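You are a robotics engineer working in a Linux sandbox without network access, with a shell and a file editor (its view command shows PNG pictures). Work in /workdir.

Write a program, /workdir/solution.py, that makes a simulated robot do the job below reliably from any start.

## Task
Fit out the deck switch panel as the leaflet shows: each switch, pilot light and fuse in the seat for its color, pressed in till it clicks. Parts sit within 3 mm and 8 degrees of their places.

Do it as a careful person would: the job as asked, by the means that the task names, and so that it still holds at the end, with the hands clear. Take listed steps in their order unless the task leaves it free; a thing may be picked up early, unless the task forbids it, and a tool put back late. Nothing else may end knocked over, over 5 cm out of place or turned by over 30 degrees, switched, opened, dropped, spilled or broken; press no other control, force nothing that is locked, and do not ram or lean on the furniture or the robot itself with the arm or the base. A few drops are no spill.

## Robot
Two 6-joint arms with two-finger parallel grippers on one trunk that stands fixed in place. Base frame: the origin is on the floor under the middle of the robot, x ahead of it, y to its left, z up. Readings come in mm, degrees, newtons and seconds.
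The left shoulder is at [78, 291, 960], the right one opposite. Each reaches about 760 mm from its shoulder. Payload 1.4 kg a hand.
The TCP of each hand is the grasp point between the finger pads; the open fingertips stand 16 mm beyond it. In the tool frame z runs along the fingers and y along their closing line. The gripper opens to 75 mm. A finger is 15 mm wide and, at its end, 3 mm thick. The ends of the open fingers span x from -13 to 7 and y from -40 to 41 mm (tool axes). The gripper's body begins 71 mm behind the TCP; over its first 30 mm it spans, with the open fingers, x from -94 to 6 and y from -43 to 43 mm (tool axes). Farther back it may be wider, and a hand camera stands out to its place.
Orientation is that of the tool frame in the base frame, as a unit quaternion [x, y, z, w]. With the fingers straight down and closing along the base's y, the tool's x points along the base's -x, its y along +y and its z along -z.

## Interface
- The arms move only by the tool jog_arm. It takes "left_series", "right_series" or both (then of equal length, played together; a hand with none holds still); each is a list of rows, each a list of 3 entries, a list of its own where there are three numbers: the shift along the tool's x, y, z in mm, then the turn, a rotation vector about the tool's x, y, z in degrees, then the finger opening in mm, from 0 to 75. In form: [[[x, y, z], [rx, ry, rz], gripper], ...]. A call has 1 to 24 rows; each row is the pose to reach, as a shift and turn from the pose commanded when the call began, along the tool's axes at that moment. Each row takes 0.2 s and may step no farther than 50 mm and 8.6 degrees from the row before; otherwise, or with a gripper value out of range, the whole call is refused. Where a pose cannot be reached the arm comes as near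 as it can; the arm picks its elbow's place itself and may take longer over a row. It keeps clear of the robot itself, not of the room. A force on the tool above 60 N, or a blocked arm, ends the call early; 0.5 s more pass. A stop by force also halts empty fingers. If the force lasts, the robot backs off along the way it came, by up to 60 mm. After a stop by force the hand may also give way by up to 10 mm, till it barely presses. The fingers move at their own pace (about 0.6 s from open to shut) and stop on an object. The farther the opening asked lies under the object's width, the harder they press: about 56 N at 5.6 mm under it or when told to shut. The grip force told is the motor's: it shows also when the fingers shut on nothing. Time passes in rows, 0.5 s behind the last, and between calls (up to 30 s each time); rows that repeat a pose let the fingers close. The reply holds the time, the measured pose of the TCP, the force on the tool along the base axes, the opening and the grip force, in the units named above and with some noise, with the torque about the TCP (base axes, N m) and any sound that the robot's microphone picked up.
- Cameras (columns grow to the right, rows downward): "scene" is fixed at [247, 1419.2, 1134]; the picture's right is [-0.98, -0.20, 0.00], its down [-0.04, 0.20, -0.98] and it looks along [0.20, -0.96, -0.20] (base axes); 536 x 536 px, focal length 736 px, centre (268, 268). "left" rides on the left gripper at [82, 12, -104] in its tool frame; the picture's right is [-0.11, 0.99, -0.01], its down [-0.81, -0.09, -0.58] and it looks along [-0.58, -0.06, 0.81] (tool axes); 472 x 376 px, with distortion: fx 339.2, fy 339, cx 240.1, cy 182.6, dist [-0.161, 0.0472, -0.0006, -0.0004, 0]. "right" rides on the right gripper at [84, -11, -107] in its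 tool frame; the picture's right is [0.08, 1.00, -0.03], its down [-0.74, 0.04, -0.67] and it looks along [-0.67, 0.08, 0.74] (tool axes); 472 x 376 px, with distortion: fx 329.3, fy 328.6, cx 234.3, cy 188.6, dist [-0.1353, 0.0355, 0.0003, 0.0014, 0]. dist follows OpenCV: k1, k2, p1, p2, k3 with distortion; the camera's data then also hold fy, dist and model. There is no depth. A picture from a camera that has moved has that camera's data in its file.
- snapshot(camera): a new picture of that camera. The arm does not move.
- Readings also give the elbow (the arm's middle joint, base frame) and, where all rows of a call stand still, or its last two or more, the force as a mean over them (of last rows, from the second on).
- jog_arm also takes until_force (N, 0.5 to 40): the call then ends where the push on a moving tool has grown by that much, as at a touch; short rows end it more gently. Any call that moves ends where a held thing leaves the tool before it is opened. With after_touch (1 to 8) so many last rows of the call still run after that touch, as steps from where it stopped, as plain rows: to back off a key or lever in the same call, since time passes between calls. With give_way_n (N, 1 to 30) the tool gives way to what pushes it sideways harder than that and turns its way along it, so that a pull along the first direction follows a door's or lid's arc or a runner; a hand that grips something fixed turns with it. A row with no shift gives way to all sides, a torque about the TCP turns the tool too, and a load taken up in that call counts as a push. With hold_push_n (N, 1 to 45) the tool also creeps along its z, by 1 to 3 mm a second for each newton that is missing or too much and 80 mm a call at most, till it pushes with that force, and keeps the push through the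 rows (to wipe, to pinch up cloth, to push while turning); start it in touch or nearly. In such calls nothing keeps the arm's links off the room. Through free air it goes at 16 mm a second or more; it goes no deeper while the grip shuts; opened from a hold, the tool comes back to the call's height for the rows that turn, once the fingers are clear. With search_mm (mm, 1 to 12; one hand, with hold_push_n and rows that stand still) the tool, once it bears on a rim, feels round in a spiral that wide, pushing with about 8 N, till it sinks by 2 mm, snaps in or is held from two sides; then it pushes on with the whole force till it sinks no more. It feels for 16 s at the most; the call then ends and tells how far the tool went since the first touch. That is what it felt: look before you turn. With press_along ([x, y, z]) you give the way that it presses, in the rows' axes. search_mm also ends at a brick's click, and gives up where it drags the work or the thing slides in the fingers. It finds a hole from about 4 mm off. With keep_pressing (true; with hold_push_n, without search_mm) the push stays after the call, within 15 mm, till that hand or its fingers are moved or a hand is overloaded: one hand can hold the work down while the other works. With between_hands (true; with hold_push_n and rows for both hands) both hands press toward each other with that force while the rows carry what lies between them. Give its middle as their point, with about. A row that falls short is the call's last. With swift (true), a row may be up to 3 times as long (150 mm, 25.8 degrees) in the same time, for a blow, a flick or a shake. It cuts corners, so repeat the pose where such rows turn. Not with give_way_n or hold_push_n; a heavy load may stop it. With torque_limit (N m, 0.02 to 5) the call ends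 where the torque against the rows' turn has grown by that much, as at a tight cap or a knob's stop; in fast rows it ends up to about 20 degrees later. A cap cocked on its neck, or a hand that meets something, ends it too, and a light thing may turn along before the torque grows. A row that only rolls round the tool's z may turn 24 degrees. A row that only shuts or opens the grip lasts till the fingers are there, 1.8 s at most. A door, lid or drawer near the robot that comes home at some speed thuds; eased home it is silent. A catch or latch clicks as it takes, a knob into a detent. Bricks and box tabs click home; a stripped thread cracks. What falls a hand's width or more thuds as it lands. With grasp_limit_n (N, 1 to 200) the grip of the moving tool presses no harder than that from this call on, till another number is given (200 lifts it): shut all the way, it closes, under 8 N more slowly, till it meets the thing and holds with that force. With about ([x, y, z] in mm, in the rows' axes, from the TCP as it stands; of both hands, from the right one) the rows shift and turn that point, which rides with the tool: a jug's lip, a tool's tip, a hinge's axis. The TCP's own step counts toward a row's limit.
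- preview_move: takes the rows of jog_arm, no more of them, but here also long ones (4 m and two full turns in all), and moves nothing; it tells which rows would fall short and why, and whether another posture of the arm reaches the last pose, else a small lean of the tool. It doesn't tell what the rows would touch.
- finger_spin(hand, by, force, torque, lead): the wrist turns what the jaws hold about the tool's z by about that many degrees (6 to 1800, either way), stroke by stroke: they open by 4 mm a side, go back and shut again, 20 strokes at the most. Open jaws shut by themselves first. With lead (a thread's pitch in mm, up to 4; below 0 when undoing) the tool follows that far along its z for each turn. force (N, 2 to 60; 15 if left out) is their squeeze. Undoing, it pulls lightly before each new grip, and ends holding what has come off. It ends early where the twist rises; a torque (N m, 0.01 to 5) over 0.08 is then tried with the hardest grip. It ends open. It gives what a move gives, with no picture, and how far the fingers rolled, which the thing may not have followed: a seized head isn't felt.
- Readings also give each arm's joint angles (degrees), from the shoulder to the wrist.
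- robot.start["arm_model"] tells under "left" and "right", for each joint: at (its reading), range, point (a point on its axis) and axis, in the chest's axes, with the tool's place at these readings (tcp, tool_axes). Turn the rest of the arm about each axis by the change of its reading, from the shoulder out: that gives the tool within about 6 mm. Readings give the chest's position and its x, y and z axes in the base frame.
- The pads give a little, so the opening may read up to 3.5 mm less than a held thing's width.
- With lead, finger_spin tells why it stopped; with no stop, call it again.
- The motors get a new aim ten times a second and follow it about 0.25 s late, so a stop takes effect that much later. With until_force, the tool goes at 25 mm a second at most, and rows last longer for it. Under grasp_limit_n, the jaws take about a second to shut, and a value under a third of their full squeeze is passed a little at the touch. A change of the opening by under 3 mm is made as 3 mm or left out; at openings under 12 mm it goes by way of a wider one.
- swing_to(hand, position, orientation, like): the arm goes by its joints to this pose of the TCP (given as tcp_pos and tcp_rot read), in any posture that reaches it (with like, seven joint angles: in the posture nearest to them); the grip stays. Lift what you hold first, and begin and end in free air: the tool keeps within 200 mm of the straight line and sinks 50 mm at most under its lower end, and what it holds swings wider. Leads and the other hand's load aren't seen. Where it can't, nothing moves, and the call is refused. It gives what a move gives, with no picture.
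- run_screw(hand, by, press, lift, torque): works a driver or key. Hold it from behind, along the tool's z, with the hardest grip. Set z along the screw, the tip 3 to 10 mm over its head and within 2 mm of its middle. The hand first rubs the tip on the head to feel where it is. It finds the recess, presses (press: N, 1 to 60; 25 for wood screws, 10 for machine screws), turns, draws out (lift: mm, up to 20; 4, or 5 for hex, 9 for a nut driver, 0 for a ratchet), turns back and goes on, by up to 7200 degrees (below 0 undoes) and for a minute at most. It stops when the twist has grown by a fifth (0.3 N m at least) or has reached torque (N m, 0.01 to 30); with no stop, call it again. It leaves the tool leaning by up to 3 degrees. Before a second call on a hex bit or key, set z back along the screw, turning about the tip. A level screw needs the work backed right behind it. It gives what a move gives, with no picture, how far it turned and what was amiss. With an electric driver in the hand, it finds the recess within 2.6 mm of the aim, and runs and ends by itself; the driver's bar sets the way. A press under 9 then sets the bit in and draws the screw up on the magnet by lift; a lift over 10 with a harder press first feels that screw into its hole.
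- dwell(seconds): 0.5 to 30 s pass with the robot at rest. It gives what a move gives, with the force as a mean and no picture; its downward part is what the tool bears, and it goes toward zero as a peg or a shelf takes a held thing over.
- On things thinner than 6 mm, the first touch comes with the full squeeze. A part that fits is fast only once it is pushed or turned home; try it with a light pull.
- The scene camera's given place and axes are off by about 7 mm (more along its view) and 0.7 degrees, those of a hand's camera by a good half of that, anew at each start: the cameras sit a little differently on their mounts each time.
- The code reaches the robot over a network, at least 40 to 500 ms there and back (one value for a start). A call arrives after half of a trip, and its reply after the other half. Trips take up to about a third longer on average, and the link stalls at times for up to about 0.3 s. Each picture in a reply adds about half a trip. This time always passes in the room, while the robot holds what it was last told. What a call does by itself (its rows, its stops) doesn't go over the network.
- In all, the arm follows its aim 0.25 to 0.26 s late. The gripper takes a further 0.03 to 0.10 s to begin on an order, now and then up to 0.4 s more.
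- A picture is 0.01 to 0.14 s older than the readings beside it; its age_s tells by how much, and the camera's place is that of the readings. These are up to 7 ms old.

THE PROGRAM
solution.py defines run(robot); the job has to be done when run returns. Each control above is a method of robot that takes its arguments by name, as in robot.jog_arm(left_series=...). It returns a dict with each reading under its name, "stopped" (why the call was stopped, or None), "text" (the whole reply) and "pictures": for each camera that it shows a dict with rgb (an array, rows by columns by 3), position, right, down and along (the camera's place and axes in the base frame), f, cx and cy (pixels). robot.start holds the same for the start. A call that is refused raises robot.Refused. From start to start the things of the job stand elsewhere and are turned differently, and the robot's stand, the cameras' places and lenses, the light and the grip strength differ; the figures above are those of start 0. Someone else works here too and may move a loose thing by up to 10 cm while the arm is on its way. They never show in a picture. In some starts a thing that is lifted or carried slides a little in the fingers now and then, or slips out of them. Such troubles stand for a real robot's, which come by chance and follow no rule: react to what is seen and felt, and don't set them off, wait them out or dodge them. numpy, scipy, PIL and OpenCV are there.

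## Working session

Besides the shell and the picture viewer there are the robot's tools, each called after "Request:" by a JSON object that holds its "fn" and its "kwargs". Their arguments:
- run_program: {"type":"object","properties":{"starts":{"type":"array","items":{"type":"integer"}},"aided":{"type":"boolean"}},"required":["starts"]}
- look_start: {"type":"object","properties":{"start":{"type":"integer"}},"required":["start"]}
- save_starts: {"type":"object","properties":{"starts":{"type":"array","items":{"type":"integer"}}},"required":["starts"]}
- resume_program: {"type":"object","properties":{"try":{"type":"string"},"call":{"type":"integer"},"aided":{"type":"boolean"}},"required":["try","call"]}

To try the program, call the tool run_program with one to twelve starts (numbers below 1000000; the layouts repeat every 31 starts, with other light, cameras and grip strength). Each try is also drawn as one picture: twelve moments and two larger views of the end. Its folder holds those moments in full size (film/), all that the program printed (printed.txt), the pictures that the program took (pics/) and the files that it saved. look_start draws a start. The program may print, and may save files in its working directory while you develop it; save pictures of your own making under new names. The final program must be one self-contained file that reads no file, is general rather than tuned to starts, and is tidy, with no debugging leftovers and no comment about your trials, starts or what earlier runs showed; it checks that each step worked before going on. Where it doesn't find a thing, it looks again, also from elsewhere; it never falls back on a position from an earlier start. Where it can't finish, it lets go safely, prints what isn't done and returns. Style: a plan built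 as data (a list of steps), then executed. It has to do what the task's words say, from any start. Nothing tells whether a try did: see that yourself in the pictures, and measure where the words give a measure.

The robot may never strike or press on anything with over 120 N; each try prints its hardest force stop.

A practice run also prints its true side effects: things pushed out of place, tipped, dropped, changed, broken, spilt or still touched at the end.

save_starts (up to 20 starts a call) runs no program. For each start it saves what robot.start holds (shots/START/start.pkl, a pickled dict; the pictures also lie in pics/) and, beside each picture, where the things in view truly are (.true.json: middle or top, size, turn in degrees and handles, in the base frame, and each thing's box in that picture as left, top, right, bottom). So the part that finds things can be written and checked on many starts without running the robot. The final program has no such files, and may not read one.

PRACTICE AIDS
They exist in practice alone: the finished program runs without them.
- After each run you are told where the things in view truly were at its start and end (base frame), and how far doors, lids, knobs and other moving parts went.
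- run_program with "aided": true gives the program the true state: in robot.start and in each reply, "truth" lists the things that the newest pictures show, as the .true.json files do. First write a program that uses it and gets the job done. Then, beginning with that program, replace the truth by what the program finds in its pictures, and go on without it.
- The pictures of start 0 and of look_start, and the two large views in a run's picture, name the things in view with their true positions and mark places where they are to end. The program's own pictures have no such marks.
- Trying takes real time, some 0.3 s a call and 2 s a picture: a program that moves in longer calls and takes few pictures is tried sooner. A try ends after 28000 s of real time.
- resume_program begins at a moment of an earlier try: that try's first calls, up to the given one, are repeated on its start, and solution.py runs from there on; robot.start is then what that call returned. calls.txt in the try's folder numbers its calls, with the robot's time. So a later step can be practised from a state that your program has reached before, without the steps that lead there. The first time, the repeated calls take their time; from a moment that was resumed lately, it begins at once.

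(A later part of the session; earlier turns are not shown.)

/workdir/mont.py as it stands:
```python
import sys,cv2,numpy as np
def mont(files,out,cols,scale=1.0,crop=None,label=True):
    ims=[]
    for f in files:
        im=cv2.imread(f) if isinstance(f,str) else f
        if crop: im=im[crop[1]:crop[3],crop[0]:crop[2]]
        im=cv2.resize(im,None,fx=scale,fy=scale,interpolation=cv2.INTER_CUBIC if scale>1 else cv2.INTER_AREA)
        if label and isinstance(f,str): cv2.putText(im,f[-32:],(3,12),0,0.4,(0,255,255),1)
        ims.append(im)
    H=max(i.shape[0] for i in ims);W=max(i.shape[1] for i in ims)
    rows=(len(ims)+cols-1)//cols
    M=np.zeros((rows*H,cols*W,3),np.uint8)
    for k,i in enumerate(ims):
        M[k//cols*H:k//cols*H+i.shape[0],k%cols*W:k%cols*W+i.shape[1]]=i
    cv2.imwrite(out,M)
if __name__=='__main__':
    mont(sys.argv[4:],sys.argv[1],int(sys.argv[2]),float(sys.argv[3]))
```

```bash
cd /workdir && cat src/d_calib.py src/e_arm.py
```

```text
# ---------------------------------------------------------------------------
# Finding the panel, and learning from it where the hands truly are
# ---------------------------------------------------------------------------

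def level_plan(view, image, xs, ys, height):
    """The image laid out on a level plane, and where that plane is in sight."""
    grid = np.stack(np.broadcast_arrays(xs[:, None], ys[None, :], height), axis=-1)
    points = moved(inverse(view.pose), grid)
    return sample(image, view.project(points)), view.shows(points)


def panel_pattern(yaw, scale, cell):
    """The empty panel from above: positive on its face, negative on its seats."""
    x, y = np.meshgrid(np.arange(-100, 101, cell), np.arange(-172, 173, cell), indexing="ij")
    x, y = (x * np.cos(yaw) + y * np.sin(yaw)) / scale, (y * np.cos(yaw) - x * np.sin(yaw)) / scale
    across = np.abs(y[..., None] - COLUMNS).min(axis=-1)
    dark = (((np.abs(x - ROW["switch"]) < SWITCH_HOLE[0] / 2) & (across < SWITCH_HOLE[1] / 2))
            | (np.hypot(x, across) < LIGHT_HOLE / 2) | ((np.abs(x - ROW["fuse"] - 2) < 9) & (across < 18)))
    face = (x > PANEL_FRONT) & (x < PANEL_BACK) & (np.abs(y) < PANEL_HALF) & ~dark
    return (face / face.sum() - dark / dark.sum()).astype(np.float32)


def fit_panel(view, panel, reaches, spread=(25, 25, 20, 0.08, 0.08, 0.08), filled=(), solids=()):
    """Fit the panel's empty seats, starting from `panel`, its scaled pose in the room."""
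    start = inverse(view.pose) @ panel

    def outline(eye):
        return panel_outline(eye, filled)

    stages = [(outline, view.soft, reach, 0.03) if reach > 3 else (outline, view.gray, reach, 1.5)
              for reach in reaches]
    return fit_edges(view, lambda values: start @ motion(values), spread, stages, solids)


def search_panel(view, height):
    """The best fit of the panel anywhere in the picture, and how many of its columns it rests on."""
    cell = 4.0
    xs, ys = np.arange(300, 820, cell), np.arange(-400, 560, cell)
    plan, seen = level_plan(view, view.soft, xs, ys, height)
    plan = np.where(seen, plan - cv2.morphologyEx(plan * seen, cv2.MORPH_CLOSE, np.ones((9, 9))), 0)
    guesses = []
    for yaw, scale in itertools.product(DEG * np.arange(-28, 29, 4), (0.85, 0.92, 1.0, 1.08, 1.17)):
        match = cv2.filter2D(plan.astype(np.float32), -1, panel_pattern(yaw, scale, cell),
                             borderType=cv2.BORDER_CONSTANT)
        i, j = np.unravel_index(match.argmax(), match.shape)
        guesses.append((match[i, j], upright(xs[i], ys[j], height, yaw) @ sized(scale)))
    guesses.sort(key=lambda guess: -guess[0])

    def merit(fit):
        return fit.matched - 0.5 * fit.seen

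    best = max((fit_panel(view, pose, (14, 10, 6, 4, 2)) for _, pose in guesses[:4]), key=merit)
    best = max((fit_panel(view, view.pose @ best.pose @ shift(y=PITCH * step), (4, 2, 2))
                for step in range(-3, 4)), key=merit)
    if best.matched < 80 or best.share < 0.7:
        return None, 0
    columns = np.abs(best.points[:, 1:2] - COLUMNS).argmin(axis=1)
    return best, int((np.bincount(columns, minlength=6) >= 12).sum())


def panel_tint(view, fit):
    """The colour of the panel's face between the pilot light seats, at a mean of 1."""
    points = moved(fit.pose, list(itertools.product(range(-20, 21, 4), COLUMNS[1:] + PITCH / 2, [0])))
    colour = np.median(sample(view.rgb, view.project(points[view.shows(points)])[None])[0], axis=0)
    return colour / colour.mean()


def joint_loads(hand, q, play=0.0):
    """Where the first joint stands in its play (-1 to 1), and the arm's weight on the others in N m."""
    frames = joint_frames(hand, q)
    axes = jacobian(hand, q)[3:].T
    loads = np.zeros(6)
    for link, weight, centre in LINK_WEIGHTS:
        for joint in range(1, link + 1):
            lever = moved(frames[link], centre) - frames[joint][:3, 3]
            loads[joint] += weight * (axes[joint, 1] * lever[0] - axes[joint, 0] * lever[1]) / 1000
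    return np.r_[play, loads[1:]]


class HandModel:
    """What the readings leave out: joint offsets, play, sag, and the errors of the camera's data."""

    USUAL = np.r_[np.zeros(6), DEG * np.array([0.13, 0.055, 0.055, 0.25, 0.45]), np.zeros(15), -0.9 * DEG]
    SPREAD = np.r_[DEG * np.array([0.4, 0.5, 0.6, 2.5, 2, 2.5, 0.05, 0.02, 0.02, 0.12, 0.2]),
                   [3.5] * 3, [0.4 * DEG] * 3, 3, 3, 2, 2, 0.004, [3.0] * 3, 0.25 * DEG, 0.4 * DEG]

    def __init__(self, hand, values=USUAL):
        self.hand, self.values = hand, values
        self.offsets, self.give = values[:6], np.r_[values[6:11], 0]
        self.mount = motion(values[11:17])
        self.lens = np.r_[values[17:22], np.zeros(4)]
        read, true = (tool_pose(hand, USUAL_POSTURE + offsets)[:3, 3] for offsets in (0, self.offsets))
        self.foot = shift(*read) @ motion(np.r_[values[22:], 0]) @ shift(*-true)

    def correction(self, q, loads):
        """The motion that takes the hand from where it is read to where it is."""
        true = self.foot @ tool_pose(self.hand, q + self.offsets + self.give * loads)
        return true @ inverse(tool_pose(self.hand, q))

    def readings_at(self, pose):
        """What the joints read when the tool truly has this pose."""
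        q = joint_angles(self.hand, inverse(self.foot) @ pose)[0]
        return q - self.offsets - self.give * joint_loads(self.hand, q - self.offsets)


class Sighting:
    """What one picture of the panel tells about the camera's pose and lens."""

    def __init__(self, hand, view, fit):
        self.hand, self.q, self.read_pose = hand, view.q, view.read_pose
        self.loads = view.loads
        self.lens = (view.lens - view.read_lens)[:5]
        scale = np.linalg.norm(fit.pose[:3, 0])
        self.pose = sized(1 / scale) @ fit.pose

        def misses(change):
            points = moved(self.pose @ motion(change), fit.points)
            pixels = view.project(points, view.lens + np.r_[change[6:], np.zeros(4)])
            return ((fit.pixels - pixels) * fit.normals).sum(axis=1) / 0.5

        miss = misses(np.zeros(11))
        basis, slopes = np.linalg.qr(np.stack([(miss - misses(step)) * 1e5 for step in np.eye(11) * 1e-5], axis=1))
        play = slopes[:, :6] * ([0.4] * 3 + [0.1 * DEG] * 3)
        whiten = inverse(np.linalg.cholesky(np.eye(11) + play @ play.T))
        self.slopes, self.wanted = whiten @ slopes, whiten @ basis.T @ miss

    def misfit(self, model, panel):
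        camera = model.correction(self.q, self.loads) @ self.read_pose @ model.mount
        expected = sized(1 / panel[4]) @ inverse(camera) @ upright(*panel[:4]) @ sized(panel[4])
        change = np.r_[motion_vector(inverse(self.pose) @ expected), model.lens[:5] - self.lens]
        return self.slopes @ change - self.wanted


def calibrate(sightings, models, panel, rounds=2):
    """The hand models and the panel (x, y, z, yaw, scale) that best explain the sightings."""
    size = len(HandModel.SPREAD)
    places = {hand: np.r_[0:5, 5 + size * n:5 + size * (n + 1)] for n, hand in enumerate(models)}
    values = np.concatenate([panel] + [model.values for model in models.values()])
    spread = np.r_[200, 200, 30, 1, 0.08, np.tile(HandModel.SPREAD, len(models))]
    centre = np.r_[panel[:4], 1.0, np.tile(HandModel.USUAL, len(models))]
    for round_number in range(rounds):
        information, pull = np.eye(len(values)), (centre - values) / spread
        for hand, place in places.items():
            trials = values[place] + np.vstack([np.zeros(len(place)), np.diag(spread[place] * 1e-4)])
            trials = [(HandModel(hand, trial[5:]), trial[:5]) for trial in trials]
            for sighting in (s for s in sightings if s.hand == hand):
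                misfits = np.array([sighting.misfit(*trial) for trial in trials])
                slopes = (misfits[1:] - misfits[0]) * 1e4
                weight = 1 / (1 + (misfits[0] ** 2).sum() / 100) if round_number > 1 else 1.0
                information[np.ix_(place, place)] += weight * slopes @ slopes.T
                pull[place] -= weight * slopes @ misfits[0]
        values = values + spread * np.linalg.solve(information, pull)
    return {hand: HandModel(hand, values[place][5:]) for hand, place in places.items()}, values[:5]


# ---------------------------------------------------------------------------
# Moving an arm whose joints are soft and have friction
# ---------------------------------------------------------------------------

STIFFNESS = np.array([80e3, 80e3, 80e3, 10e3, 10e3, 10e3])
FRICTION_LAG = DEG * np.array([0.27, 0.85, 0.6, 0.55, 0.5, 0.42])
LAG_SCATTER = DEG * np.array([0.07, 0.17, 0.2, 0.22, 0.15, 0.15])
DROOP = DEG * np.array([0.0, 0.15, 0.05, 0.05, 0.0, 0.0])
JOINT_SETS = [np.array(chosen) for chosen in itertools.product((True, False), repeat=6)][:-1]
LEAST_ELBOW = 26 * DEG


class Setback(Exception):
    """A step did not work out."""


class Arm:
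    def __init__(self, robot, hand):
        self.robot, self.hand = robot, hand
        self.model = HandModel(hand)
        self.grip, self.cast, self.play, self.q = 75.0, 1.0, 0.0, None
        self.clicked = self.adrift = False
        self.note(robot.start)
        self.aim = self.read_tool
        self.camera = inverse(self.read_tool) @ View(robot.start["pictures"][hand]).pose
        self.rest = shift(280, 400 * SIDE[hand], 950) @ pointing(0, 0)

    def note(self, reply):
        """Take in the readings of a reply."""
        told = shift(*reply[self.hand + "_tcp_pos"])
        told[:3, :3] = Rotation.from_quat(reply[self.hand + "_tcp_rot"]).as_matrix()
        q = DEG * np.delete(reply[self.hand + "_joint angles"], 2)
        trust = np.r_[[1 / 0.1] * 3, [1 / (0.06 * DEG)] * 3]
        slopes = np.vstack([trust[:, None] * jacobian(self.hand, q), np.eye(6) / (0.035 * DEG)])
        miss = np.r_[trust * gap(tool_pose(self.hand, q), told), np.zeros(6)]
        q = q + np.linalg.lstsq(slopes, miss, rcond=None)[0]
        if self.q is not None:
            self.play = np.clip(self.play - (q[0] - self.q[0]) / max(self.model.give[0], 0.02 * DEG), -1, 1)
        self.q, self.loads = q, joint_loads(self.hand, q, self.play)
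        self.read_tool = tool_pose(self.hand, self.q)
        self.opening = reply[self.hand + "_gripper_width"]
        self.force = np.array(reply[self.hand + "_contact_force"])
        sounds = reply.get("text", "").partition("heard:")[2].partition("\n")[0]
        self.clicked = self.clicked or "snap" in sounds or "click" in sounds

    @property
    def tool(self):
        return self.model.correction(self.q, self.loads) @ self.read_tool

    @property
    def command(self):
        return joint_angles(self.hand, self.aim)[0]

    def spare(self, pose):
        """How many mm farther than this pose the arm reaches well; below zero if it doesn't get there."""
        q, stretch = joint_angles(self.hand, pose)
        if stretch < 6 or (q < JOINT_RANGE[:, 0] + 8 * DEG).any() or (q > JOINT_RANGE[:, 1] - 8 * DEG).any():
            return -1.0
        read = tool_pose(self.hand, self.model.readings_at(pose))
        return min(stretch - 6, joint_angles(self.hand, read)[1] - 9)

    def skin(self, opening):
        """Points on the edges of the hand and its camera, in the tool's frame."""
        bodies = hand_solids(np.eye(4), opening, 0) + [(CAMERA, self.camera @ self.model.mount, 0)]
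        return np.vstack([moved(pose, np.linspace(*ends, int(np.linalg.norm(ends[0] - ends[1]) / 8) + 2))
                          for solid, pose, _ in bodies for ends, _, _ in solid.edges])

    def jog(self, path):
        """Command a series of joint angles."""
        for first in range(0, len(path), 24):
            poses = [tool_pose(self.hand, q) for q in path[first:first + 24]]
            steps = [motion_vector(inverse(self.aim) @ pose) for pose in poses]
            rows = [[step[:3].tolist(), (step[3:] / DEG).tolist(), float(self.grip)] for step in steps]
            reply = self.robot.jog_arm(**{self.hand + "_series": rows})
            self.note(reply)
            self.aim = poses[-1]
            if reply["stopped"] or "out of reach" in reply["text"]:
                self.aim, self.adrift = self.read_tool, True
            if self.adrift:
                self.swing(self.q)
            if reply["stopped"]:
                raise Setback(reply["stopped"])

    def swing(self, q):
        """Go by the joints to a posture. This also makes the commanded pose known again after a stop."""
        aim = tool_pose(self.hand, q)
        try:
            reply = self.robot.swing_to(hand=self.hand, position=aim[:3, 3].tolist(),
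                                        orientation=Rotation.from_matrix(aim[:3, :3]).as_quat().tolist(),
                                        like=np.insert(q / DEG, 2, 0).tolist())
        except self.robot.Refused:
            return
        self.note(reply)
        self.adrift = bool(reply["stopped"])
        self.aim = self.read_tool if self.adrift else aim

    def ramp(self, goal, pace):
        """Commands that lead from the present one to `goal`, by about `pace` mm a row."""
        count = int(travel(self.aim, tool_pose(self.hand, goal)) / pace) + 1
        return list(np.linspace(self.command, goal, count + 1)[1:])

        self.grip = opening
        self.jog([self.command] * 6)

    def lead(self, change):
        """How far the command must run ahead of joints that are to move by `change`."""
        sense = np.clip(change / LAG_SCATTER, -1, 1)
        play = self.model.give[0] * (sense[0] + abs(sense[0]) * self.play)
        return FRICTION_LAG * sense + np.r_[play, np.zeros(5)] - DROOP

    def move(self, pose, pace=25.0):
        """Go to a pose along a straight line, by at most `pace` mm a row."""
        start = self.tool
        count = int(travel(start, pose) / pace * np.pi / 2) + 2
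        shares = (1 - np.cos(np.linspace(0, np.pi, count + 1))) / 2
        path = np.array([self.model.readings_at(between(start, pose, share)) for share in shares])
        path[:, 0] += self.q[0] - path[0, 0]
        path += np.maximum(LEAST_ELBOW - path[:, 2:3], 0) * [0, -0.5, 1, -0.5, 0, 0]
        trend = path - path[np.maximum(np.arange(count + 1) - max(4, count // 3), 0)]
        trend[:4] = trend[min(4, count)]
        commands = [q + self.lead(change) for q, change in zip(path, trend)]
        self.jog(self.ramp(commands[0], 20) + commands[1:] + commands[-1:] * 2)

    def home_in(self, pose, point, slack, tries=10):
        """Nudge the fewest joints till `point` of the tool is where `pose` puts it.

        `slack` is what may remain: mm sideways, mm in height, and degrees."""
        weights = 1 / np.r_[slack[0], slack[0], slack[1], [slack[2] * DEG] * 3]
        urge = np.zeros(6)
        for _ in range(tries):
            miss = weights * gap(self.tool, pose, point)
            self.tries = _  # DEV
            if miss @ miss < 1:
                return
            slopes = jacobian(self.hand, self.q)
            slopes[:3] += np.cross(slopes[3:].T, self.tool[:3, :3] @ point).T
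            slopes *= weights[:, None]

            def outcome(chosen):
                change = np.zeros(6)
                change[chosen] = np.linalg.lstsq(slopes[:, chosen], miss, rcond=None)[0]
                scatter = ((slopes * LAG_SCATTER)[:, chosen] ** 2).sum()
                return ((miss - slopes @ change) ** 2).sum() + 0.2 * scatter, change

            change = min(map(outcome, JOINT_SETS), key=lambda result: result[0])[1]
            before, sense = self.q, np.sign(change)
            goal = before + change + self.lead(sense) + sense * urge * LAG_SCATTER
            self.jog(self.ramp(goal - sense * np.minimum(np.abs(change), 2 * LAG_SCATTER), 30) + [goal])
            urge = np.where((self.q - before) * change < 0.3 * change**2, urge + 0.7, 0)

    def bearing(self, pose, point, force):
        """The command that bears straight down with `force` newtons on `point` of the tool, held up at `pose`."""
        q = self.model.readings_at(pose)
        torques = jacobian(self.hand, q).T @ (-force * np.r_[UP, np.cross(pose[:3, :3] @ point, UP)])
        return np.r_[self.q[0], q[1:]] + torques * (1 / STIFFNESS + self.model.give / 1000)

    def push(self, pose, point, force):
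        goal = self.bearing(pose, point, force)
        self.jog(self.ramp(goal, 15) + [goal] * 3)

    def stroke(self, pose, point, force):
        """Raise the push to `force` for a moment, and ease it again."""
        rise = self.ramp(self.bearing(pose, point, force), 42)[:11]
        self.jog(rise + rise[-1:] + rise[::-1] + [self.command])

    def look(self, margin=2.0):
        """A picture from the hand's camera at rest, with its pose and lens set right by the hand's model."""
        for _ in range(3):
            view = View(self.robot.snapshot(camera=self.hand)["pictures"][self.hand], self.cast)
            if np.linalg.norm(gap(self.read_tool @ self.camera, view.pose)[:3]) < 1.2:
                self.camera = between(self.camera, inverse(self.read_tool) @ view.pose, 0.1)
                break
            trace("   unsettled")  # DEV
            self.note(self.robot.dwell(seconds=0.6))
        view.q, view.loads, view.read_pose, view.read_lens = self.q, self.loads, view.pose, view.lens
        view.pose = self.model.correction(self.q, self.loads) @ view.read_pose @ self.model.mount
        view.tool = view.pose @ inverse(self.camera @ self.model.mount)
        view.lens = view.read_lens + self.model.lens
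        view.hand_solids = hand_solids(inverse(view.pose) @ view.tool, self.opening, margin)
        return view
```

```bash
cd /workdir && cat src/f_parts.py src/h_bench.py
```

```text
# ---------------------------------------------------------------------------
# The parts, and finding them in pictures
# ---------------------------------------------------------------------------

@dataclass(eq=False)
class Kind:
    """A kind of part. Its z points out of the seat; its origin is where it bears on the seat."""
    name: str
    bodies: list
    colours: tuple
    symmetry: int   # the least turn about z, in degrees, that is taken to change nothing
    grips: dict     # the hand's heading in degrees: the width between the fingers
    tips: float     # how far over the origin the fingertips stay
    rise: float     # how far over the panel's face the seat lies

    def __post_init__(self):
        self.hull = Solid(np.vstack([solid.corners for solid, _ in self.bodies]))
        self.foot, self.top = self.hull.corners[:, 2].min(), self.hull.corners[:, 2].max()
        self.head = np.array([0.0, 0.0, self.top / 2])


def rocker_half(sign):
    profile = (0, 3.6), (0, 11.1), (15.1, 3.6), (15.1, 14.3)
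    return Solid([(sign * x, y, z) for y in (-9.7, 9.7) for x, z in profile])


FUSE = Kind("fuse", [(block(8.7, 28.8, 0, 21.0), "paint"), (block(1.2, 24.0, -13.0, 0), "metal")],
            ("blue", "red", "orange", "green", "yellow"), 180, {0: 28.8}, 6.0, 4.9)
LIGHT = Kind("light", [(lathed((15, 3.4), (15, 10.4), (13.7, 12.35), (11.1, 13.5)), "paint"),
                       (lathed((16.8, 0), (16.8, 3.4)), "metal"),
                       (lathed((10, 0), (10, -12.8), (7.8, -14)), "black")],
             ("green", "yellow", "red"), 15, {0: 15.0}, 3.0, 0.0)
SWITCH = Kind("switch", [(rocker_half(1), "paint"), (rocker_half(-1), "paint"),
                         (block(36.8, 24.8, 0, 3.6), "black"), (block(31.9, 20.1, -18.3, 0), "black")],
              ("black", "white", "red"), 180, {0: 19.4, 90: 30.2}, 4.8, 0.0)


@dataclass(eq=False)
class Part:
    """A part, at its pose in the room or, while it is held, in the tool's frame."""
    kind: Kind
    colour: str
    scale: float
    pose: np.ndarray = None
    doubt: np.ndarray = None    # covariance of the pose, about the head
    sunk: bool = False          # its foot is in a hole
    column: int = None          # the seat that it stands in
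    home: bool = False
    merit: float = 0.0

    @property
    def body(self):
        return self.pose @ sized(self.scale)

    @property
    def head(self):
        return moved(self.body, self.kind.head)

    def layers(self, eye):
        """Its bodies in sight with their colours, the farthest from `eye` first."""
        def distance(body):
            heights = body[0].corners[:, 2]
            return abs(eye[2] - np.clip(eye[2], heights.min(), heights.max()))

        return [(solid, self.colour if finish == "paint" else finish)
                for solid, finish in sorted(self.kind.bodies, key=distance, reverse=True)
                if solid.middle[2] > 0 or not self.sunk]

    def outline(self, eye):
        """The edges that show against something of another colour."""
        layers = self.layers(eye)
        from_eye = shift(*-eye)
        edges = [np.zeros((0, 9))]
        for solid, finish in layers:
            if finish == "metal":
                continue
            rows = solid.outline(eye)
            for other, other_finish in layers:
                if other is not solid:
                    rays = rows[:, :3] - eye
                    lost = (other.hides(from_eye, 3 * rays, 0.2) if other_finish == finish
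                            else other.hides(from_eye, rays, -0.1))
                    rows = rows[~lost]
            edges.append(rows)
        return np.vstack(edges)


def spreads(*deviations):
    """A covariance from deviations in mm along, and in degrees about, the three axes."""
    return np.diag(np.r_[deviations[:3], DEG * np.array(deviations[3:])] ** 2)


def match_patches(view, part, body, reach):
    """How well the part's colours cover the picture's (0 to 1), and at which shift in pixels.

    `body` is its scaled pose in the camera's frame."""
    middle = moved(body, [0, 0, (part.kind.foot + part.kind.top) / 2])
    half = int(27 * part.scale * view.lens[0] / max(middle[2], 40)) + 4
    centre = np.round(view.project(middle))
    patches, whole = {}, 0
    for solid, finish in part.layers(inverse(body)[:3, 3]):
        cover = view.cover(solid, body, centre - half, (2 * half + 1,) * 2)
        patches = {name: patch * (1 - cover) for name, patch in patches.items()}
        patches[finish] = patches.get(finish, 0) + cover
        whole = whole | cover
    around = cv2.dilate(whole, np.ones((half // 6 * 2 + 1,) * 2)) - patches.pop("metal", 0)
    patches.pop("white", None)

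    def overlap(image, patch):
        corner = centre - half - reach
        window = cv2.warpAffine(image, np.c_[np.eye(2), -corner], (2 * (half + reach) + 1,) * 2)
        return cv2.matchTemplate(window, np.float32(patch), cv2.TM_CCORR)

    common = either = area = 1e-6
    for finish, patch in patches.items():
        both = overlap(view.mask(finish), patch)
        common, area = common + both, area + patch.sum()
        either = either + overlap(view.clear, patch) + overlap(view.mask(finish), around) - both
    scores = common / np.maximum(either, 0.7 * area + 1)
    row, column = np.unravel_index(scores.argmax(), scores.shape)
    return scores[row, column], np.array([column, row]) - reach


def best_match(view, part, poses, reach):
    """The part at that one of the poses, slid level by up to `reach` mm, where its colours match best."""
    back = inverse(view.pose)
    bodies = [back @ pose @ sized(part.scale) for pose in poses]
    reach = int(reach * view.lens[0] / max(bodies[0][2, 3], 60)) + 1
    matches = [match_patches(view, part, body, reach) for body in bodies]
    best = int(np.argmax([score for score, _ in matches]))
    start, up = moved(bodies[best], part.kind.head), back[:3, 2]
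    ray = view.rays(view.project(start) + matches[best][1])[0]
    body = shift(*(ray * (start @ up) / (ray @ up) - start)) @ bodies[best]
    return replace(part, pose=view.pose @ body @ sized(1 / part.scale), merit=match_patches(view, part, body, 1)[0])


def blobs(view, colour, height):
    """The middles of part-sized patches of a colour on a level, near the camera."""
    cell = 2.5
    xs, ys = (view.pose[axis, 3] + np.arange(-340, 341, cell) for axis in (0, 1))
    plan, seen = level_plan(view, view.mask(colour), xs, ys, height)
    plan = np.float32(plan * seen)
    plan = cv2.GaussianBlur(plan, (0, 0), 8 / cell) - cv2.GaussianBlur(plan, (0, 0), 24 / cell)
    return [(xs[i], ys[j]) for i, j in np.argwhere((plan > 0.15) & (plan == cv2.dilate(plan, np.ones((7, 7)))))]


def fit_part(view, part, frame=np.eye(4), reaches=(4, 2.5, 2), solids=()):
    """The part with its edges fitted to the picture, and the share of them that was found.

    `frame` is where the frame of its pose lies in the room."""
    root = np.linalg.cholesky(part.doubt)
    into_camera, pivot = inverse(view.pose) @ frame, shift(*part.head)
    about_head = inverse(pivot) @ part.pose

    def place(values):
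        return into_camera @ pivot @ motion(root @ values) @ about_head @ sized(part.scale)

    fit = fit_edges(view, place, np.ones(6), [(part.outline, view.light, reach, 0.5) for reach in reaches], solids)
    if fit.doubt is None:
        return part, 0.0
    view.fits = getattr(view, "fits", []) + [fit]  # DEV
    return replace(part, pose=pivot @ motion(root @ fit.values) @ about_head, doubt=root @ fit.doubt @ root.T), fit.share


def colour_seen(view, part):
    """The name of the colour that the picture shows on the part's painted bodies."""
    body, size = inverse(view.pose) @ part.body, view.gray.shape[::-1]
    painted = np.zeros(size[::-1], np.uint8)
    for solid, finish in replace(part, colour="paint").layers(inverse(body)[:3, 3]):
        painted[view.cover(solid, body, np.zeros(2), size) > 0] = finish == "paint"
    painted = cv2.erode(painted, np.ones((3, 3))) * view.clear > 0
    if painted.sum() < 20:
        return None
    hue, saturation, _ = cv2.cvtColor(np.median(view.rgb[painted], axis=0)[None, None], cv2.COLOR_RGB2HSV)[0, 0]
    view.said = hue, saturation, _  # DEV
    if "black" in part.kind.colours and saturation < 0.4:
        return "black" if view.mask("black")[painted].mean() > 0.5 else "white"
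    return min((name for name in part.kind.colours if name in PAINTS), key=lambda name: hue_gap(hue, PAINTS[name][0]))


# ---------------------------------------------------------------------------
# The work place, and routes for the parts across it
# ---------------------------------------------------------------------------

PANEL_BOX = Solid(list(itertools.product((PANEL_FRONT, PANEL_BACK), (-PANEL_HALF, PANEL_HALF), (-PANEL_HEIGHT, 0))))
STOCK_HEIGHT = 18.3
PAD = np.array([-1.5, 0.0, 10.0])
LEANS = range(8, 57, 2)
ROOM_TO_GRIP = 16.0


@dataclass(eq=False)
class Place:
    """Where a part stands or may be stood: a seat of the panel (with its column) or a spot on the table."""
    pose: np.ndarray
    column: int = None


@dataclass
class Leg:
    """One arm takes a part, with the tool at `grasp` in the part's frame, and stands it at `target`."""
    arm: Arm
    grasp: np.ndarray
    width: float
    target: Place
    cost: float


class Bench:
    def __init__(self, panel):
        self.frame, self.scale = upright(*panel[:4]), panel[4]
        self.panel = self.frame @ sized(self.scale)
        self.table = panel[2] - PANEL_HEIGHT * self.scale
        self.cruise = panel[2] + 80
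        self.parts = []

    def seat(self, kind, column):
        return Place(self.frame @ shift(*self.scale * np.array([ROW[kind.name], COLUMNS[column], kind.rise])), column)

    def filled(self):
        return {(part.kind.name, part.column) for part in self.parts if part.column is not None}

    def off_panel(self, x, y):
        """How far a spot lies outside the panel's outline."""
        local = moved(inverse(self.panel), [x, y, 0])
        return self.scale * max(PANEL_FRONT - local[0], local[0] - PANEL_BACK, abs(local[1]) - PANEL_HALF)

    def is_clear(self, skin, tool, taken):
        """Whether a hand with this skin keeps off the table, the panel and all parts but `taken`."""
        points = moved(tool, skin)
        margins = np.clip(0.04 * np.linalg.norm(skin - PAD, axis=1) - 1, 0, 4)
        obstacles = [(PANEL_BOX, self.panel, 0.0)] + [
            (part.kind.hull, part.body, 1.5) for part in self.parts
            if part is not taken and np.linalg.norm(part.head - tool[:3, 3]) < 200]
        for solid, pose, least in obstacles:
            distances = (moved(inverse(pose), points) @ solid.planes[:, :3].T + solid.planes[:, 3]).max(axis=1)
            if (distances < np.maximum(margins, least)).any():
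                return False
        return bool((points[:, 2] > self.table + margins).all())

    def free_spots(self, hand, count=2):
        """Spots of bare table within easy reach of an arm."""
        def room(spot):
            return min([self.off_panel(*spot) - 20, 90] + [np.hypot(*(part.head[:2] - spot)) for part in self.parts])

        spots = sorted(itertools.product(range(440, 359, -20), SIDE[hand] * np.arange(220, 441, 20)), key=room, reverse=True)
        chosen = []
        for spot in spots:
            if room(spot) > 50 and all(np.hypot(*np.subtract(spot, other)) > 50 for other in chosen):
                chosen.append(spot)
        return chosen[:count]


class Router:
    """Finds the way of a part to its seat. Where no arm has both in reach with one grip, it is put down between."""

    def __init__(self, bench, arms, part):
        self.bench, self.arms, self.part = bench, arms, part
        self.grasps = [(self.grasp(heading, lean), width * part.scale, lean)
                       for heading, width in part.kind.grips.items() for lean in LEANS]
        self.skins = {(arm, width): arm.skin(width + ROOM_TO_GRIP)
                      for arm in arms for width in {width for _, width, _ in self.grasps}}
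        self.known = {}

    def grasp(self, heading, lean):
        tool = pointing(0, lean * DEG)
        lowest = moved(tool, FINGER_TIP.corners)[:, 2].min()
        return turn(2, heading * DEG) @ shift(-moved(tool, PAD)[0], 0, self.part.kind.tips * self.part.scale - lowest) @ tool

    def hold(self, place, arm, number):
        """The easiest way round to have grasp `number` at a place: its cost and the part's turn."""
        if (place, arm, number) not in self.known:
            grasp, width, _ = self.grasps[number]
            options = []
            for angle in DEG * np.arange(0, 360, self.part.kind.symmetry):
                tool = place.pose @ turn(2, angle) @ grasp
                spare = arm.spare(shift(z=18) @ tool)
                if spare >= 0:
                    options.append((4 / (spare + 3) + joint_angles(arm.hand, tool)[0][5] ** 2 / 2, angle))
            self.known[place, arm, number] = next(
                (option for option in sorted(options) if self.bench.is_clear(
                    self.skins[arm, width], place.pose @ turn(2, option[1]) @ grasp, self.part)), None)
        return self.known[place, arm, number]

    def leg(self, source, target):
        legs = []
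        for arm, (number, (grasp, width, lean)) in itertools.product(self.arms, enumerate(self.grasps)):
            take = self.hold(source, arm, number)
            put = take and self.hold(target, arm, number)
            if put:
                cost = 4 + take[0] + put[0] + ((lean - 18) / 15) ** 2
                legs.append(Leg(arm, turn(2, take[1]) @ grasp, width,
                                replace(target, pose=target.pose @ turn(2, put[1] - take[1])), cost))
        return min(legs, key=lambda leg: leg.cost, default=None)

    def route(self, goal, stops):
        """The cheapest list of legs, by way of at most two of the stops."""
        start = Place(self.part.pose, self.part.column)
        best = None
        for count in range(3):
            if best and route_cost(best) < 5 * (count + 1):
                break
            for middle in itertools.permutations(stops, count):
                places = [start, *middle, goal]
                legs = list(itertools.takewhile(bool, map(self.leg, places, places[1:])))
                if len(legs) > count and (not best or route_cost(legs) < route_cost(best)):
                    best = legs
        return best


def route_cost(legs):
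    return sum(leg.cost for leg in legs)
```

```bash
cd /workdir && cat src/i_cell.py src/z_main.py
```

```text
# ---------------------------------------------------------------------------
# Looking the work over
# ---------------------------------------------------------------------------

PANEL_GREY = np.array([0.975, 1.0, 1.025])
STOCK_SIDE = {FUSE: "right", LIGHT: "right", SWITCH: "left"}
# x, y (for the left arm; mirrored for the right), height over the table, lean
LOOKOUTS = ((340, 420, 180, 0), (470, 450, 160, 10), (560, 400, 140, 26), (470, 330, 160, 8),
            (570, 290, 140, 26), (470, 200, 160, 10), (340, 180, 180, 0), (340, 300, 180, 0))


def park(arm):
    if np.linalg.norm(gap(arm.tool, arm.rest)[:3]) > 30:
        arm.move(arm.rest, 35)


def tour(arm, panel, count=18):
    """Views of the panel from postures that differ as much as they can."""
    frame, poses = upright(*panel[:4]), []
    for x, y, z, yaw, lean in itertools.product((-140, -90, -40, 10), (-140, -70, 0, 70, 140), (50, 80),
                                                range(-75, 76, 25), (0, 15, 30, 42)):
        pose = frame @ shift(x, y, z) @ pointing(yaw * DEG, lean * DEG)
        sight = unit(moved(inverse(pose), frame[:3, 3]) - arm.camera[:3, 3])
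        if sight @ [-0.45, 0, 0.893] > 0.96 and arm.spare(pose) > 12:
            poses.append(pose)
    postures = np.array([joint_angles(arm.hand, pose)[0] for pose in poses])
    postures = (postures - postures.mean(axis=0)) / postures.std(axis=0)
    chosen = [np.linalg.norm(postures, axis=1).argmin()]
    while len(chosen) < count:
        chosen.append(np.linalg.norm(postures[:, None] - postures[chosen], axis=2).min(axis=1).argmax())
    return [poses[number] for number in chosen]


def find_panel(arm, guess):
    """Look, from one place after another, till all six columns of the panel are in the picture."""
    guess = np.array(guess, float)
    for x, y in ((0, 0), (10, 25), (-30, -25), (0, 70), (0, -70), (-60, 40), (-60, -40), (-20, 120), (-20, -120)):
        pose = shift(guess[0] - 70 + x, guess[1] + 25 * SIDE[arm.hand] + y, guess[2] + 115)
        arm.move(within_reach(arm, pose @ pointing(-10 * DEG * SIDE[arm.hand], 20 * DEG), 12))
        view = arm.look(5)
        fit, columns = search_panel(view, guess[2])
        trace("search", columns)  # DEV
        if columns == 6:
            return view, fit
        if fit:
            guess[:2] = (view.pose @ fit.pose)[:2, 3]
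    raise Setback("the panel was not found")


def within_reach(arm, pose, spare=0.0):
    """The pose, drawn in toward the arm's foot as far as needed."""
    inward = unit((arm_foot(arm.hand) - moved(pose, -np.array(HAND))) * [1, 1, 0])
    for distance in range(0, 200, 3):
        if arm.spare(shift(*distance * inward) @ pose) >= spare:
            return shift(*distance * inward) @ pose
    return pose


def measure_up(arms):
    """Find the panel and calibrate both hands and their cameras on it."""
    sightings, panel = [], None
    for arm in arms:
        arm.swing(arm.model.readings_at(arm.rest))
    for arm in arms:
        view, fit = find_panel(arm, (555, 80, 785) if panel is None else panel[:3])
        if panel is None:
            pose = view.pose @ fit.pose
            panel = np.r_[pose[:3, 3], yaw_of(pose), np.linalg.norm(pose[:3, 0])]
        tints = []
        for pose in [None] + tour(arm, panel):
            if pose is not None:
                arm.move(pose, 35)
                rough = len(tints) < 5
                view = arm.look(5 if rough else 3)
                offsets = itertools.product((-12, 0, 12) if rough else (0,), repeat=2)
                fit = max((fit_panel(view, Bench(panel).panel @ shift(*offset), (14, 10, 6, 4, 2, 2))
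                           for offset in offsets), key=lambda fit: fit.matched - 0.5 * fit.seen)
            if fit.share > 0.75 and fit.matched > 80:
                sightings.append(Sighting(arm.hand, view, fit))
                tints.append(panel_tint(view, fit))
                models, panel = calibrate(sightings, {each.hand: each.model for each in arms}, panel, 2 + len(tints) // 12)
                for each in arms:
                    each.model = models[each.hand]
        park(arm)
        if len(tints) < 8:
            raise Setback("the panel was not seen well enough")
        arm.cast = np.median(tints, axis=0) / PANEL_GREY
    trace("panel", panel, len(sightings), "chi", np.percentile([np.linalg.norm(x.misfit(models[x.hand], panel)) for x in sightings], [50, 90, 100]))  # DEV
    save_state(panel, arms)  # DEV
    return Bench(panel)


def parts_in(view, bench, kind):
    """The parts of a kind that a picture shows standing ready."""
    found, height = [], bench.table + STOCK_HEIGHT * bench.scale
    for colour in kind.colours:
        sample_part = Part(kind, colour, bench.scale, doubt=spreads(5, 5, 1.5, 0.3, 0.3, 8), sunk=kind is not SWITCH)
        spots = blobs(view, "black", height - 5) if kind is SWITCH else blobs(view, colour, height + kind.top / 2)
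        for x, y in spots:
            if bench.off_panel(x, y) < 12 or np.linalg.norm(view.pose[:3, 3] - [x, y, height]) > 400:
                continue
            poses = [upright(x, y, height, yaw * DEG) for yaw in range(0, kind.symmetry, 15)]
            rough = best_match(view, sample_part, poses, 12)
            if rough.merit < 0.55:
                continue
            part, share = max((fit_part(view, replace(rough, pose=rough.pose @ turn(2, angle * DEG)))
                               for angle in ((0,) if kind is LIGHT else (0, -12, 12))), key=lambda result: result[1])
            part.merit = share * match_patches(view, part, inverse(view.pose) @ part.body, 1)[0]
            if share > 0.7 and part.merit > 0.5 and colour_seen(view, part) == colour:
                found.append(part)
    return found


def survey(arm, bench, kinds, round_number):
    """Look over an arm's side of the table and renew the list of loose parts there."""
    arm.grip, found = 75.0, []
    aside = 30 * min(round_number, 1) * np.array([np.cos(2.4 * round_number), np.sin(2.4 * round_number)])
    for x, y, height, lean in LOOKOUTS:
        pose = shift(x + aside[0], y * SIDE[arm.hand] + aside[1], bench.table + height) @ pointing(0, lean * DEG)
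        arm.move(within_reach(arm, pose, 8), 35)
        view = arm.look(3)
        for kind in kinds:
            found += parts_in(view, bench, kind)
    bench.parts = [part for part in bench.parts if part.column is not None or part.kind not in kinds]
    for part in sorted(found, key=lambda part: -part.merit):
        if all(np.linalg.norm(part.head - other.head) > 24 for other in bench.parts):
            bench.parts.append(part)
            trace("  found", part.kind.name, part.colour, part.pose[:3, 3], round(yaw_of(part.pose) / DEG), round(part.merit, 2), [(o.kind.name[0] + o.colour[0], round(o.merit, 2)) for o in found if np.linalg.norm(part.head - o.head) < 24])  # DEV


# ---------------------------------------------------------------------------
# Taking a part and setting it in
# ---------------------------------------------------------------------------

FEELS = (0, -2, 2, 0, -4, 4, -1, 1, -6, 6)
PRESSES = (11, 16, 22, 28, 33, 37, 41, 45, 49)


class Carry:
    """One leg of a part's route."""

    def __init__(self, bench, part, leg):
        self.bench, self.part, self.leg, self.arm = bench, part, leg, leg.arm
        self.held = None            # the part in the tool's frame
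        self.fix = np.eye(4)        # from where the panel is reckoned to where this hand last saw it
        self.depth = -part.kind.foot * part.scale

    def aloft(self, tool, back=0.0):
        """A pose at cruising height over a tool pose, `back` mm short of it."""
        pose = shift(*turn(2, yaw_of(tool))[:2, 0] * -back, max(self.bench.cruise - tool[2, 3], 0)) @ tool
        return within_reach(self.arm, pose)

    def sight_panel(self, view):
        back = inverse(view.pose)
        solids = [(part.kind.hull, back @ part.body, 2.0) for part in self.bench.parts if part.column is not None]
        if self.held:
            solids.append((self.held.kind.hull, back @ view.tool @ self.held.body, 2.0))
        fit = fit_panel(view, self.fix @ self.bench.panel, (6, 4, 2, 2), (1.2, 1.2, 1.2, 0.003, 0.003, 0.003),
                        self.bench.filled(), solids)
        if fit.share > 0.6 and fit.matched > 12:
            self.fix = view.pose @ fit.pose @ inverse(self.bench.panel)
        trace("   panel %.2f %d" % (fit.share, fit.seen), short(gap(self.leg.target.pose, self.fix @ self.leg.target.pose)))  # DEV

    def sight_part(self, first=False):
        """Look whether the part still stands where it did, and refine its pose."""
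        view, part = self.arm.look(), self.part
        guess = replace(part, doubt=part.doubt + spreads(0.6, 0.6, 0.4, 0.1, 0.1, 0.3))
        if part.column is not None:
            self.sight_panel(view)
            seat = self.fix @ self.bench.seat(part.kind, part.column).pose
            guess = replace(part, pose=shift(*gap(part.pose, seat)[:3]) @ part.pose, doubt=spreads(0.6, 0.6, 0.5, 1, 1, 1.5))
        elif first:
            guess = best_match(view, replace(part, doubt=spreads(4, 4, 1.5, 0.3, 0.3, 4)), [part.pose], 10)
        seen, share = fit_part(view, guess)
        score = match_patches(view, seen, inverse(view.pose) @ seen.body, 1)[0]
        trace("   part %.2f %.2f" % (share, score), short(gap(part.pose, seen.pose)))  # DEV
        if share < 0.55 or (first and colour_seen(view, seen) != part.colour):
            raise Setback("the part is not where it was")
        part.pose, part.doubt = seen.pose, seen.doubt

    def sight_held(self, view):
        """Check that the part is still in the fingers, and how it sits in them."""
        if abs(self.arm.opening - self.leg.width - 1.5) > 6.5:
            raise Setback("the part is not in the fingers")
        guess = replace(self.held, doubt=self.held.doubt + spreads(0.3, 0.2, 0.3, 0.1, 0.5, 0.1))
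        seen, share = fit_part(view, guess, view.tool)
        trace("   held %.2f w %.1f" % (share, self.arm.opening), short(motion_vector(self.leg.grasp @ seen.pose)))  # DEV
        if share < 0.7:
            guesses = [replace(self.held, pose=shift(x, 0, z) @ self.held.pose, doubt=spreads(2, 0.5, 2, 0.5, 5, 0.5)) for x in range(-6, 7, 2) for z in range(-4, 9, 2)]
            seen, share = max((fit_part(view, guess, view.tool) for guess in guesses), key=lambda result: result[1])
            trace("   !! REFIT %.2f" % share, short(motion_vector(self.leg.grasp @ seen.pose)))  # DEV
        self.held = seen

    def take(self):
        arm, part, grasp = self.arm, self.part, self.leg.grasp
        arm.grip = self.leg.width + 34
        arm.move(self.aloft(part.pose @ grasp, 50), 35)
        arm.move(within_reach(arm, shift(*turn(2, yaw_of(part.pose @ grasp))[:2, 0] * -35, 60) @ part.pose @ grasp))
        self.sight_part(first=True)
        arm.grip = self.leg.width + ROOM_TO_GRIP
        arm.move(shift(z=26) @ part.pose @ grasp, 15)
        self.sight_part()
        arm.move(shift(z=1) @ part.pose @ grasp, 6)
        self.sight_part()
        arm.home_in(part.pose @ grasp, PAD, (0.9, 0.8, 1.5))
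        self.sight_part()
        trace("  at part", arm.tries, short(gap(part.pose @ grasp, arm.tool, PAD)))  # DEV
        arm.set_grip(0.0)
        free = np.array([1, 0, 1, 0, 1, 0])
        into_tool = np.kron(np.eye(2), arm.tool[:3, :3].T) * free[:, None]
        self.held = replace(part, pose=motion(free * motion_vector(inverse(arm.tool) @ part.pose @ grasp)) @ inverse(grasp),
                            doubt=into_tool @ part.doubt @ into_tool.T + spreads(0.3, 0.5, 0.3, 0.5, 1, 0.5),
                            sunk=False, column=None)
        self.bench.parts.remove(part)
        arm.move(shift(z=self.depth + 10) @ arm.tool, 6)
        self.sight_held(arm.look())
        arm.move(self.aloft(arm.tool), 15)

    def over_target(self, height, ahead=0.0):
        """The tool's pose that holds the part `height` over its place."""
        tool = self.fix @ shift(z=height) @ self.leg.target.pose @ inverse(self.held.pose)
        return shift(*turn(2, yaw_of(tool))[:2, 0] * ahead) @ tool

    @property
    def offset(self):
        """Where the held part is, from its place."""
        return gap(self.fix @ self.leg.target.pose, self.arm.tool @ self.held.pose)

    def inspect(self):
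        view = self.arm.look()
        self.sight_held(view)
        if self.leg.target.column is not None:
            self.sight_panel(view)

    def bring(self):
        self.fix = np.eye(4)
        self.arm.move(self.aloft(self.over_target(0)))
        self.arm.move(within_reach(self.arm, self.over_target(self.depth + 24)), 15)
        self.inspect()

    def bear_down(self, height, force):
        pose = shift(*self.landing) @ self.over_target(height)
        self.arm.push(pose, self.held.pose[:3, 3], force)
        trace("   push", force, short(self.offset), self.arm.force, self.arm.clicked)  # DEV

    def enter(self):
        """Lower the part's foot into its hole; where it lands on the rim, try a little before and beyond."""
        arm, foot = self.arm, moved(self.held.pose, -self.depth * UP)
        for ahead in FEELS:
            arm.move(self.over_target(self.depth + 5, ahead), 6)
            self.inspect()
            arm.home_in(self.over_target(self.depth + 3, ahead), foot, (0.6, 1.2, 1.5))
            trace("  hover", ahead, arm.tries, short(self.offset))  # DEV
            arm.move(self.over_target(self.depth - 6, ahead), 2.5)
            trace("   down", short(self.offset), arm.force)  # DEV
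            self.landing = self.offset[:2]
            if self.offset[2] > self.depth - 4:
                self.bear_down(self.offset[2], 6)
            if self.offset[2] < self.depth - 4:
                return
            arm.move(shift(z=self.depth + 3 - self.offset[2]) @ arm.tool, 4)
        raise Setback("the part does not go into its hole")

    def lower(self):
        self.landing = self.offset[:2]
        self.arm.move(shift(*self.landing) @ self.over_target(0), 3)
        trace("   lowered", short(self.offset), self.arm.force)  # DEV
        self.landing = self.offset[:2]
        self.bear_down(0, 3)

    def press(self):
        """Press ever harder till the part clicks."""
        for force in PRESSES:
            if self.arm.clicked:
                break
            self.arm.stroke(shift(*self.landing) @ self.over_target(0), self.held.pose[:3, 3], force)
            trace("   stroke", force, short(self.offset), self.arm.force, self.arm.clicked)  # DEV

    def let_go(self):
        arm, target = self.arm, self.leg.target
        self.bear_down(0, 0)
        arm.set_grip(self.leg.width + ROOM_TO_GRIP)
        self.bench.parts.append(replace(self.held, pose=target.pose, doubt=spreads(2, 2, 1, 0.3, 0.3, 2), column=target.column,
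                                        sunk=target.column is not None, home=arm.clicked))
        self.held = None
        arm.move(shift(z=26) @ arm.tool, 6)
        arm.move(self.aloft(arm.tool, 20))

    def run(self, last):
        self.take()
        self.bring()
        self.arm.clicked = False
        try:
            if self.leg.target.column is not None:
                self.enter()
            self.lower()
            if last:
                self.press()
        finally:
            self.let_go()


# ---------------------------------------------------------------------------
# The plan
# ---------------------------------------------------------------------------

LEAFLET = {FUSE: ("blue", "red", "orange", "green", "yellow", "yellow"),
           LIGHT: ("green", "yellow", "green", "red", "yellow", "red"),
           SWITCH: ("black", "black", "white", "red", "white", "red")}


@dataclass
class Step:
    kind: Kind
    colour: str
    column: int

    def __str__(self):
        return f"{self.colour} {self.kind.name} in seat {self.column + 1}"


class Job:
    def __init__(self, robot):
        self.robot = robot
        self.arms = {hand: Arm(robot, hand) for hand in SIDE}
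        self.bench = measure_up(list(self.arms.values()))
        self.surveys = 0

    def call_on(self, arm):
        for other in self.arms.values():
            if other is not arm:
                park(other)

    def look_over(self, hand):
        self.call_on(self.arms[hand])
        survey(self.arms[hand], self.bench, [kind for kind in STOCK_SIDE if STOCK_SIDE[kind] == hand], self.surveys // 2)
        self.surveys += 1

    def stops(self, part):
        bench, kind = self.bench, part.kind
        if kind is not SWITCH:
            return [bench.seat(kind, column) for column, colour in enumerate(LEAFLET[kind])
                    if colour != part.colour and (kind.name, column) not in bench.filled()]
        height = bench.table - kind.foot * part.scale
        return [Place(upright(x, y, height, yaw * DEG)) for x, y in bench.free_spots("left") for yaw in (-45, 45)]

    def is_done(self, step):
        return any(part.home and (part.kind, part.column) == (step.kind, step.column) for part in self.bench.parts)

    def advance(self, step):
        """Move a part of the step's kind and colour one leg toward its seat."""
        goal = self.bench.seat(step.kind, step.column)
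        routes = [(part, Router(self.bench, list(self.arms.values()), part).route(goal, self.stops(part)))
                  for part in self.bench.parts if (part.kind, part.colour, part.home) == (step.kind, step.colour, False)]
        routes = [(part, legs) for part, legs in routes if legs]
        if not routes:
            raise Setback("no such part is in sight and reach")
        part, legs = min(routes, key=lambda route: route_cost(route[1]))
        trace(step, part.pose[:3, 3], [(leg.arm.hand, round(np.arccos(-leg.grasp[2, 2]) / DEG), round(leg.width), leg.target.column) for leg in legs])  # DEV
        self.call_on(legs[0].arm)
        Carry(self.bench, part, legs[0]).run(last=len(legs) == 1)

    def carry_out(self, step):
        troubles = 0
        for _ in range(6):
            checkpoint(self)  # DEV
            try:
                self.advance(step)
            except Setback as trouble:
                trace("!! SETBACK", step, trouble)  # DEV
                for arm in self.arms.values():
                    if np.linalg.norm(gap(arm.tool, arm.rest)[:3]) > 30:
                        arm.look()
                        arm.set_grip(60.0)
                        arm.move(within_reach(arm, shift(z=max(self.bench.cruise + 30 - arm.tool[2, 3], 0)) @ arm.tool))
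                        arm.look()
                troubles += 1
                if troubles > 1:
                    break
                self.look_over(STOCK_SIDE[step.kind])
            if self.is_done(step):
                return True
        print("not done:", step)


def run(robot):
    job = Job(robot)
    plan = [Step(kind, colour, column) for kind, colours in LEAFLET.items() for column, colour in enumerate(colours)]
    for hand in SIDE:
        job.look_over(hand)
    for step in plan:
        job.carry_out(step)
```

```bash
cd /workdir && ls runs | tail -20 && ls runs/029_start20 && cat tr.sh && cat crop.py && cat dev.py && ls exp && du -sh runs && df -h . | tail -1
```

```text
014_start5
014_start8
015_start5
016_start5
017_start5
018_start5
019_start5
020_start5
021_start5
022_start5
023_start5
024_start5
025_start5
026_start5
027_start5
028_start5
029_start12
029_start20
029_start5
029_start8
calls.txt
ck118.pkl
ck146.pkl
ck200.pkl
ck233.pkl
ck268.pkl
ck306.pkl
ck345.pkl
ck380.pkl
ck424.pkl
ck456.pkl
ck488.pkl
ck524.pkl
ck553.pkl
ck582.pkl
ck652.pkl
ck680.pkl
ck714.pkl
ck757.pkl
ck801.pkl
ck845.pkl
ck885.pkl
film
film.png
log.pkl
pics
printed.txt
solution.py
state.pkl
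trace.txt
#!/bin/bash
awk -v a=$2 -v b=$3 '{n=substr($1,2)+0} n>=a && n<=b' /workdir/runs/$1/trace.txt | grep -v -E "${4:-found}" | cut -c1-${5:-130}
# crop.py cols size scale run:i,i,i run:i,...
exec(open('/workdir/dev.py').read())
cols,size,k=int(sys.argv[1]),int(sys.argv[2]),float(sys.argv[3]);ims=[]
for spec in sys.argv[4:]:
    run,ids=spec.split(':');ids=[int(x) for x in ids.split(',')]
    panel,st,_=pickle.load(open(f'/workdir/runs/{run}/state.pkl','rb'))
    S={a.i:a for a in shots(run)}
    for i in ids:
        a=S[max(j for j in S if j<=i)]
        v=see(a,st[a.hand][0],3,st[a.hand][2])
        c=v.project(moved(inverse(v.pose)@v.tool,[6,0,18]))
        im=draw(v,[],k,(c[0],c[1],size,size)) if size else draw(v,[],k)
        cv2.putText(im,f'{run[9:]} {a.i} {a.hand[0]}',(3,16),0,.6,(0,255,255),2);ims.append(im)
    del S
mont(ims,'/workdir/v/a.png',cols)
import glob,pickle,sys,time,json
for _f in sorted(glob.glob('/workdir/src/[a-z]_*.py')): exec(compile(open(_f).read(),_f,'exec'))
from mont import mont
np.set_printoptions(precision=2,suppress=True,linewidth=200)
LAY=pickle.load(open('/workdir/layouts.pkl','rb'))
class _R:
    def __init__(s,r): s.start=r
    def snapshot(s,camera): return s.start
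import copy
def shots(run,log='log.pkl'):
    L=pickle.load(open(glob.glob(f'/workdir/runs/{run}*/{log}')[0],'rb'));out=[];A={h:Arm(_R(L[0][2]),h) for h in SIDE}
    for i,(n,k,r) in enumerate(L):
        for h in SIDE:
            if h+'_series' in k or k.get('hand')==h: A[h].note(r)
        if n=='snapshot' and k['camera']!='scene':
            a=copy.copy(A[k['camera']]);a.robot=_R(r);a.i=i;out.append(a)
    return out
def see(a,model=None,margin=2.,cast=1.):
    if model is not None: a.model=model if isinstance(model,HandModel) else HandModel(a.hand,model)
    a.cast=cast;return a.look(margin)
def draw(v,fits,k=2,box=None):
    im=cv2.resize(v.rgb[...,::-1].clip(0,255).astype(np.uint8),None,fx=k,fy=k,interpolation=cv2.INTER_CUBIC)
    for f in fits:
        if not hasattr(f,'debug'): continue
        rows,found,good,miss=f.debug
        for p,g in zip(v.project(moved(f.pose,rows[:,:3])),good):
            cv2.circle(im,tuple((((p+.5)*k-.5)*16).astype(int)),14,(0,255,0) if g else (255,0,255),-1,cv2.LINE_AA,4)
    if box is not None:
        c=np.array(box[:2])*k;im=cv2.getRectSubPix(im,(int(box[2]*k),int(box[3]*k)),(float(int(c[0])),float(int(c[1]))))
    return im[::-1,::-1].copy()
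def trace(*a): print(*a)
def short(g): return " ".join("%.1f"%x for x in g[:3])+" | "+" ".join("%.1f"%x for x in g[3:]/DEG)
def cmdtrace(run,log='log.pkl',aim=None):
    L=pickle.load(open(f'/workdir/runs/{run}/{log}','rb'));aim=dict(aim or {});out=[]
    for i,(n,k,r) in enumerate(L):
        if n=='swing_to':
            T=shift(*k['position']);T[:3,:3]=Rotation.from_quat(k['orientation']).as_matrix();aim[k['hand']]=T
        if n=='jog_arm':
            h='left' if 'left_series' in k else 'right';row=k[h+'_series'][-1];aim[h]=aim[h]@motion(np.r_[row[0],np.radians(row[1])])
            T=shift(*r[h+'_tcp_pos']);T[:3,:3]=Rotation.from_quat(r[h+'_tcp_rot']).as_matrix()
            out.append((i,h,len(k[h+'_series']),joint_angles(h,aim[h])[0],joint_angles(h,T)[0],T,r))
    return out
1.py
2.py
3.py
4.py
5.py
6.py
7.py
8.py
cal.py
common.py
devtail.py
e30.py
e31.py
ins.py
m5.py
m6.py
m7.py
m8.py
1.8G	runs
/dev/vda        252G  3.3G   78G   4% /
```

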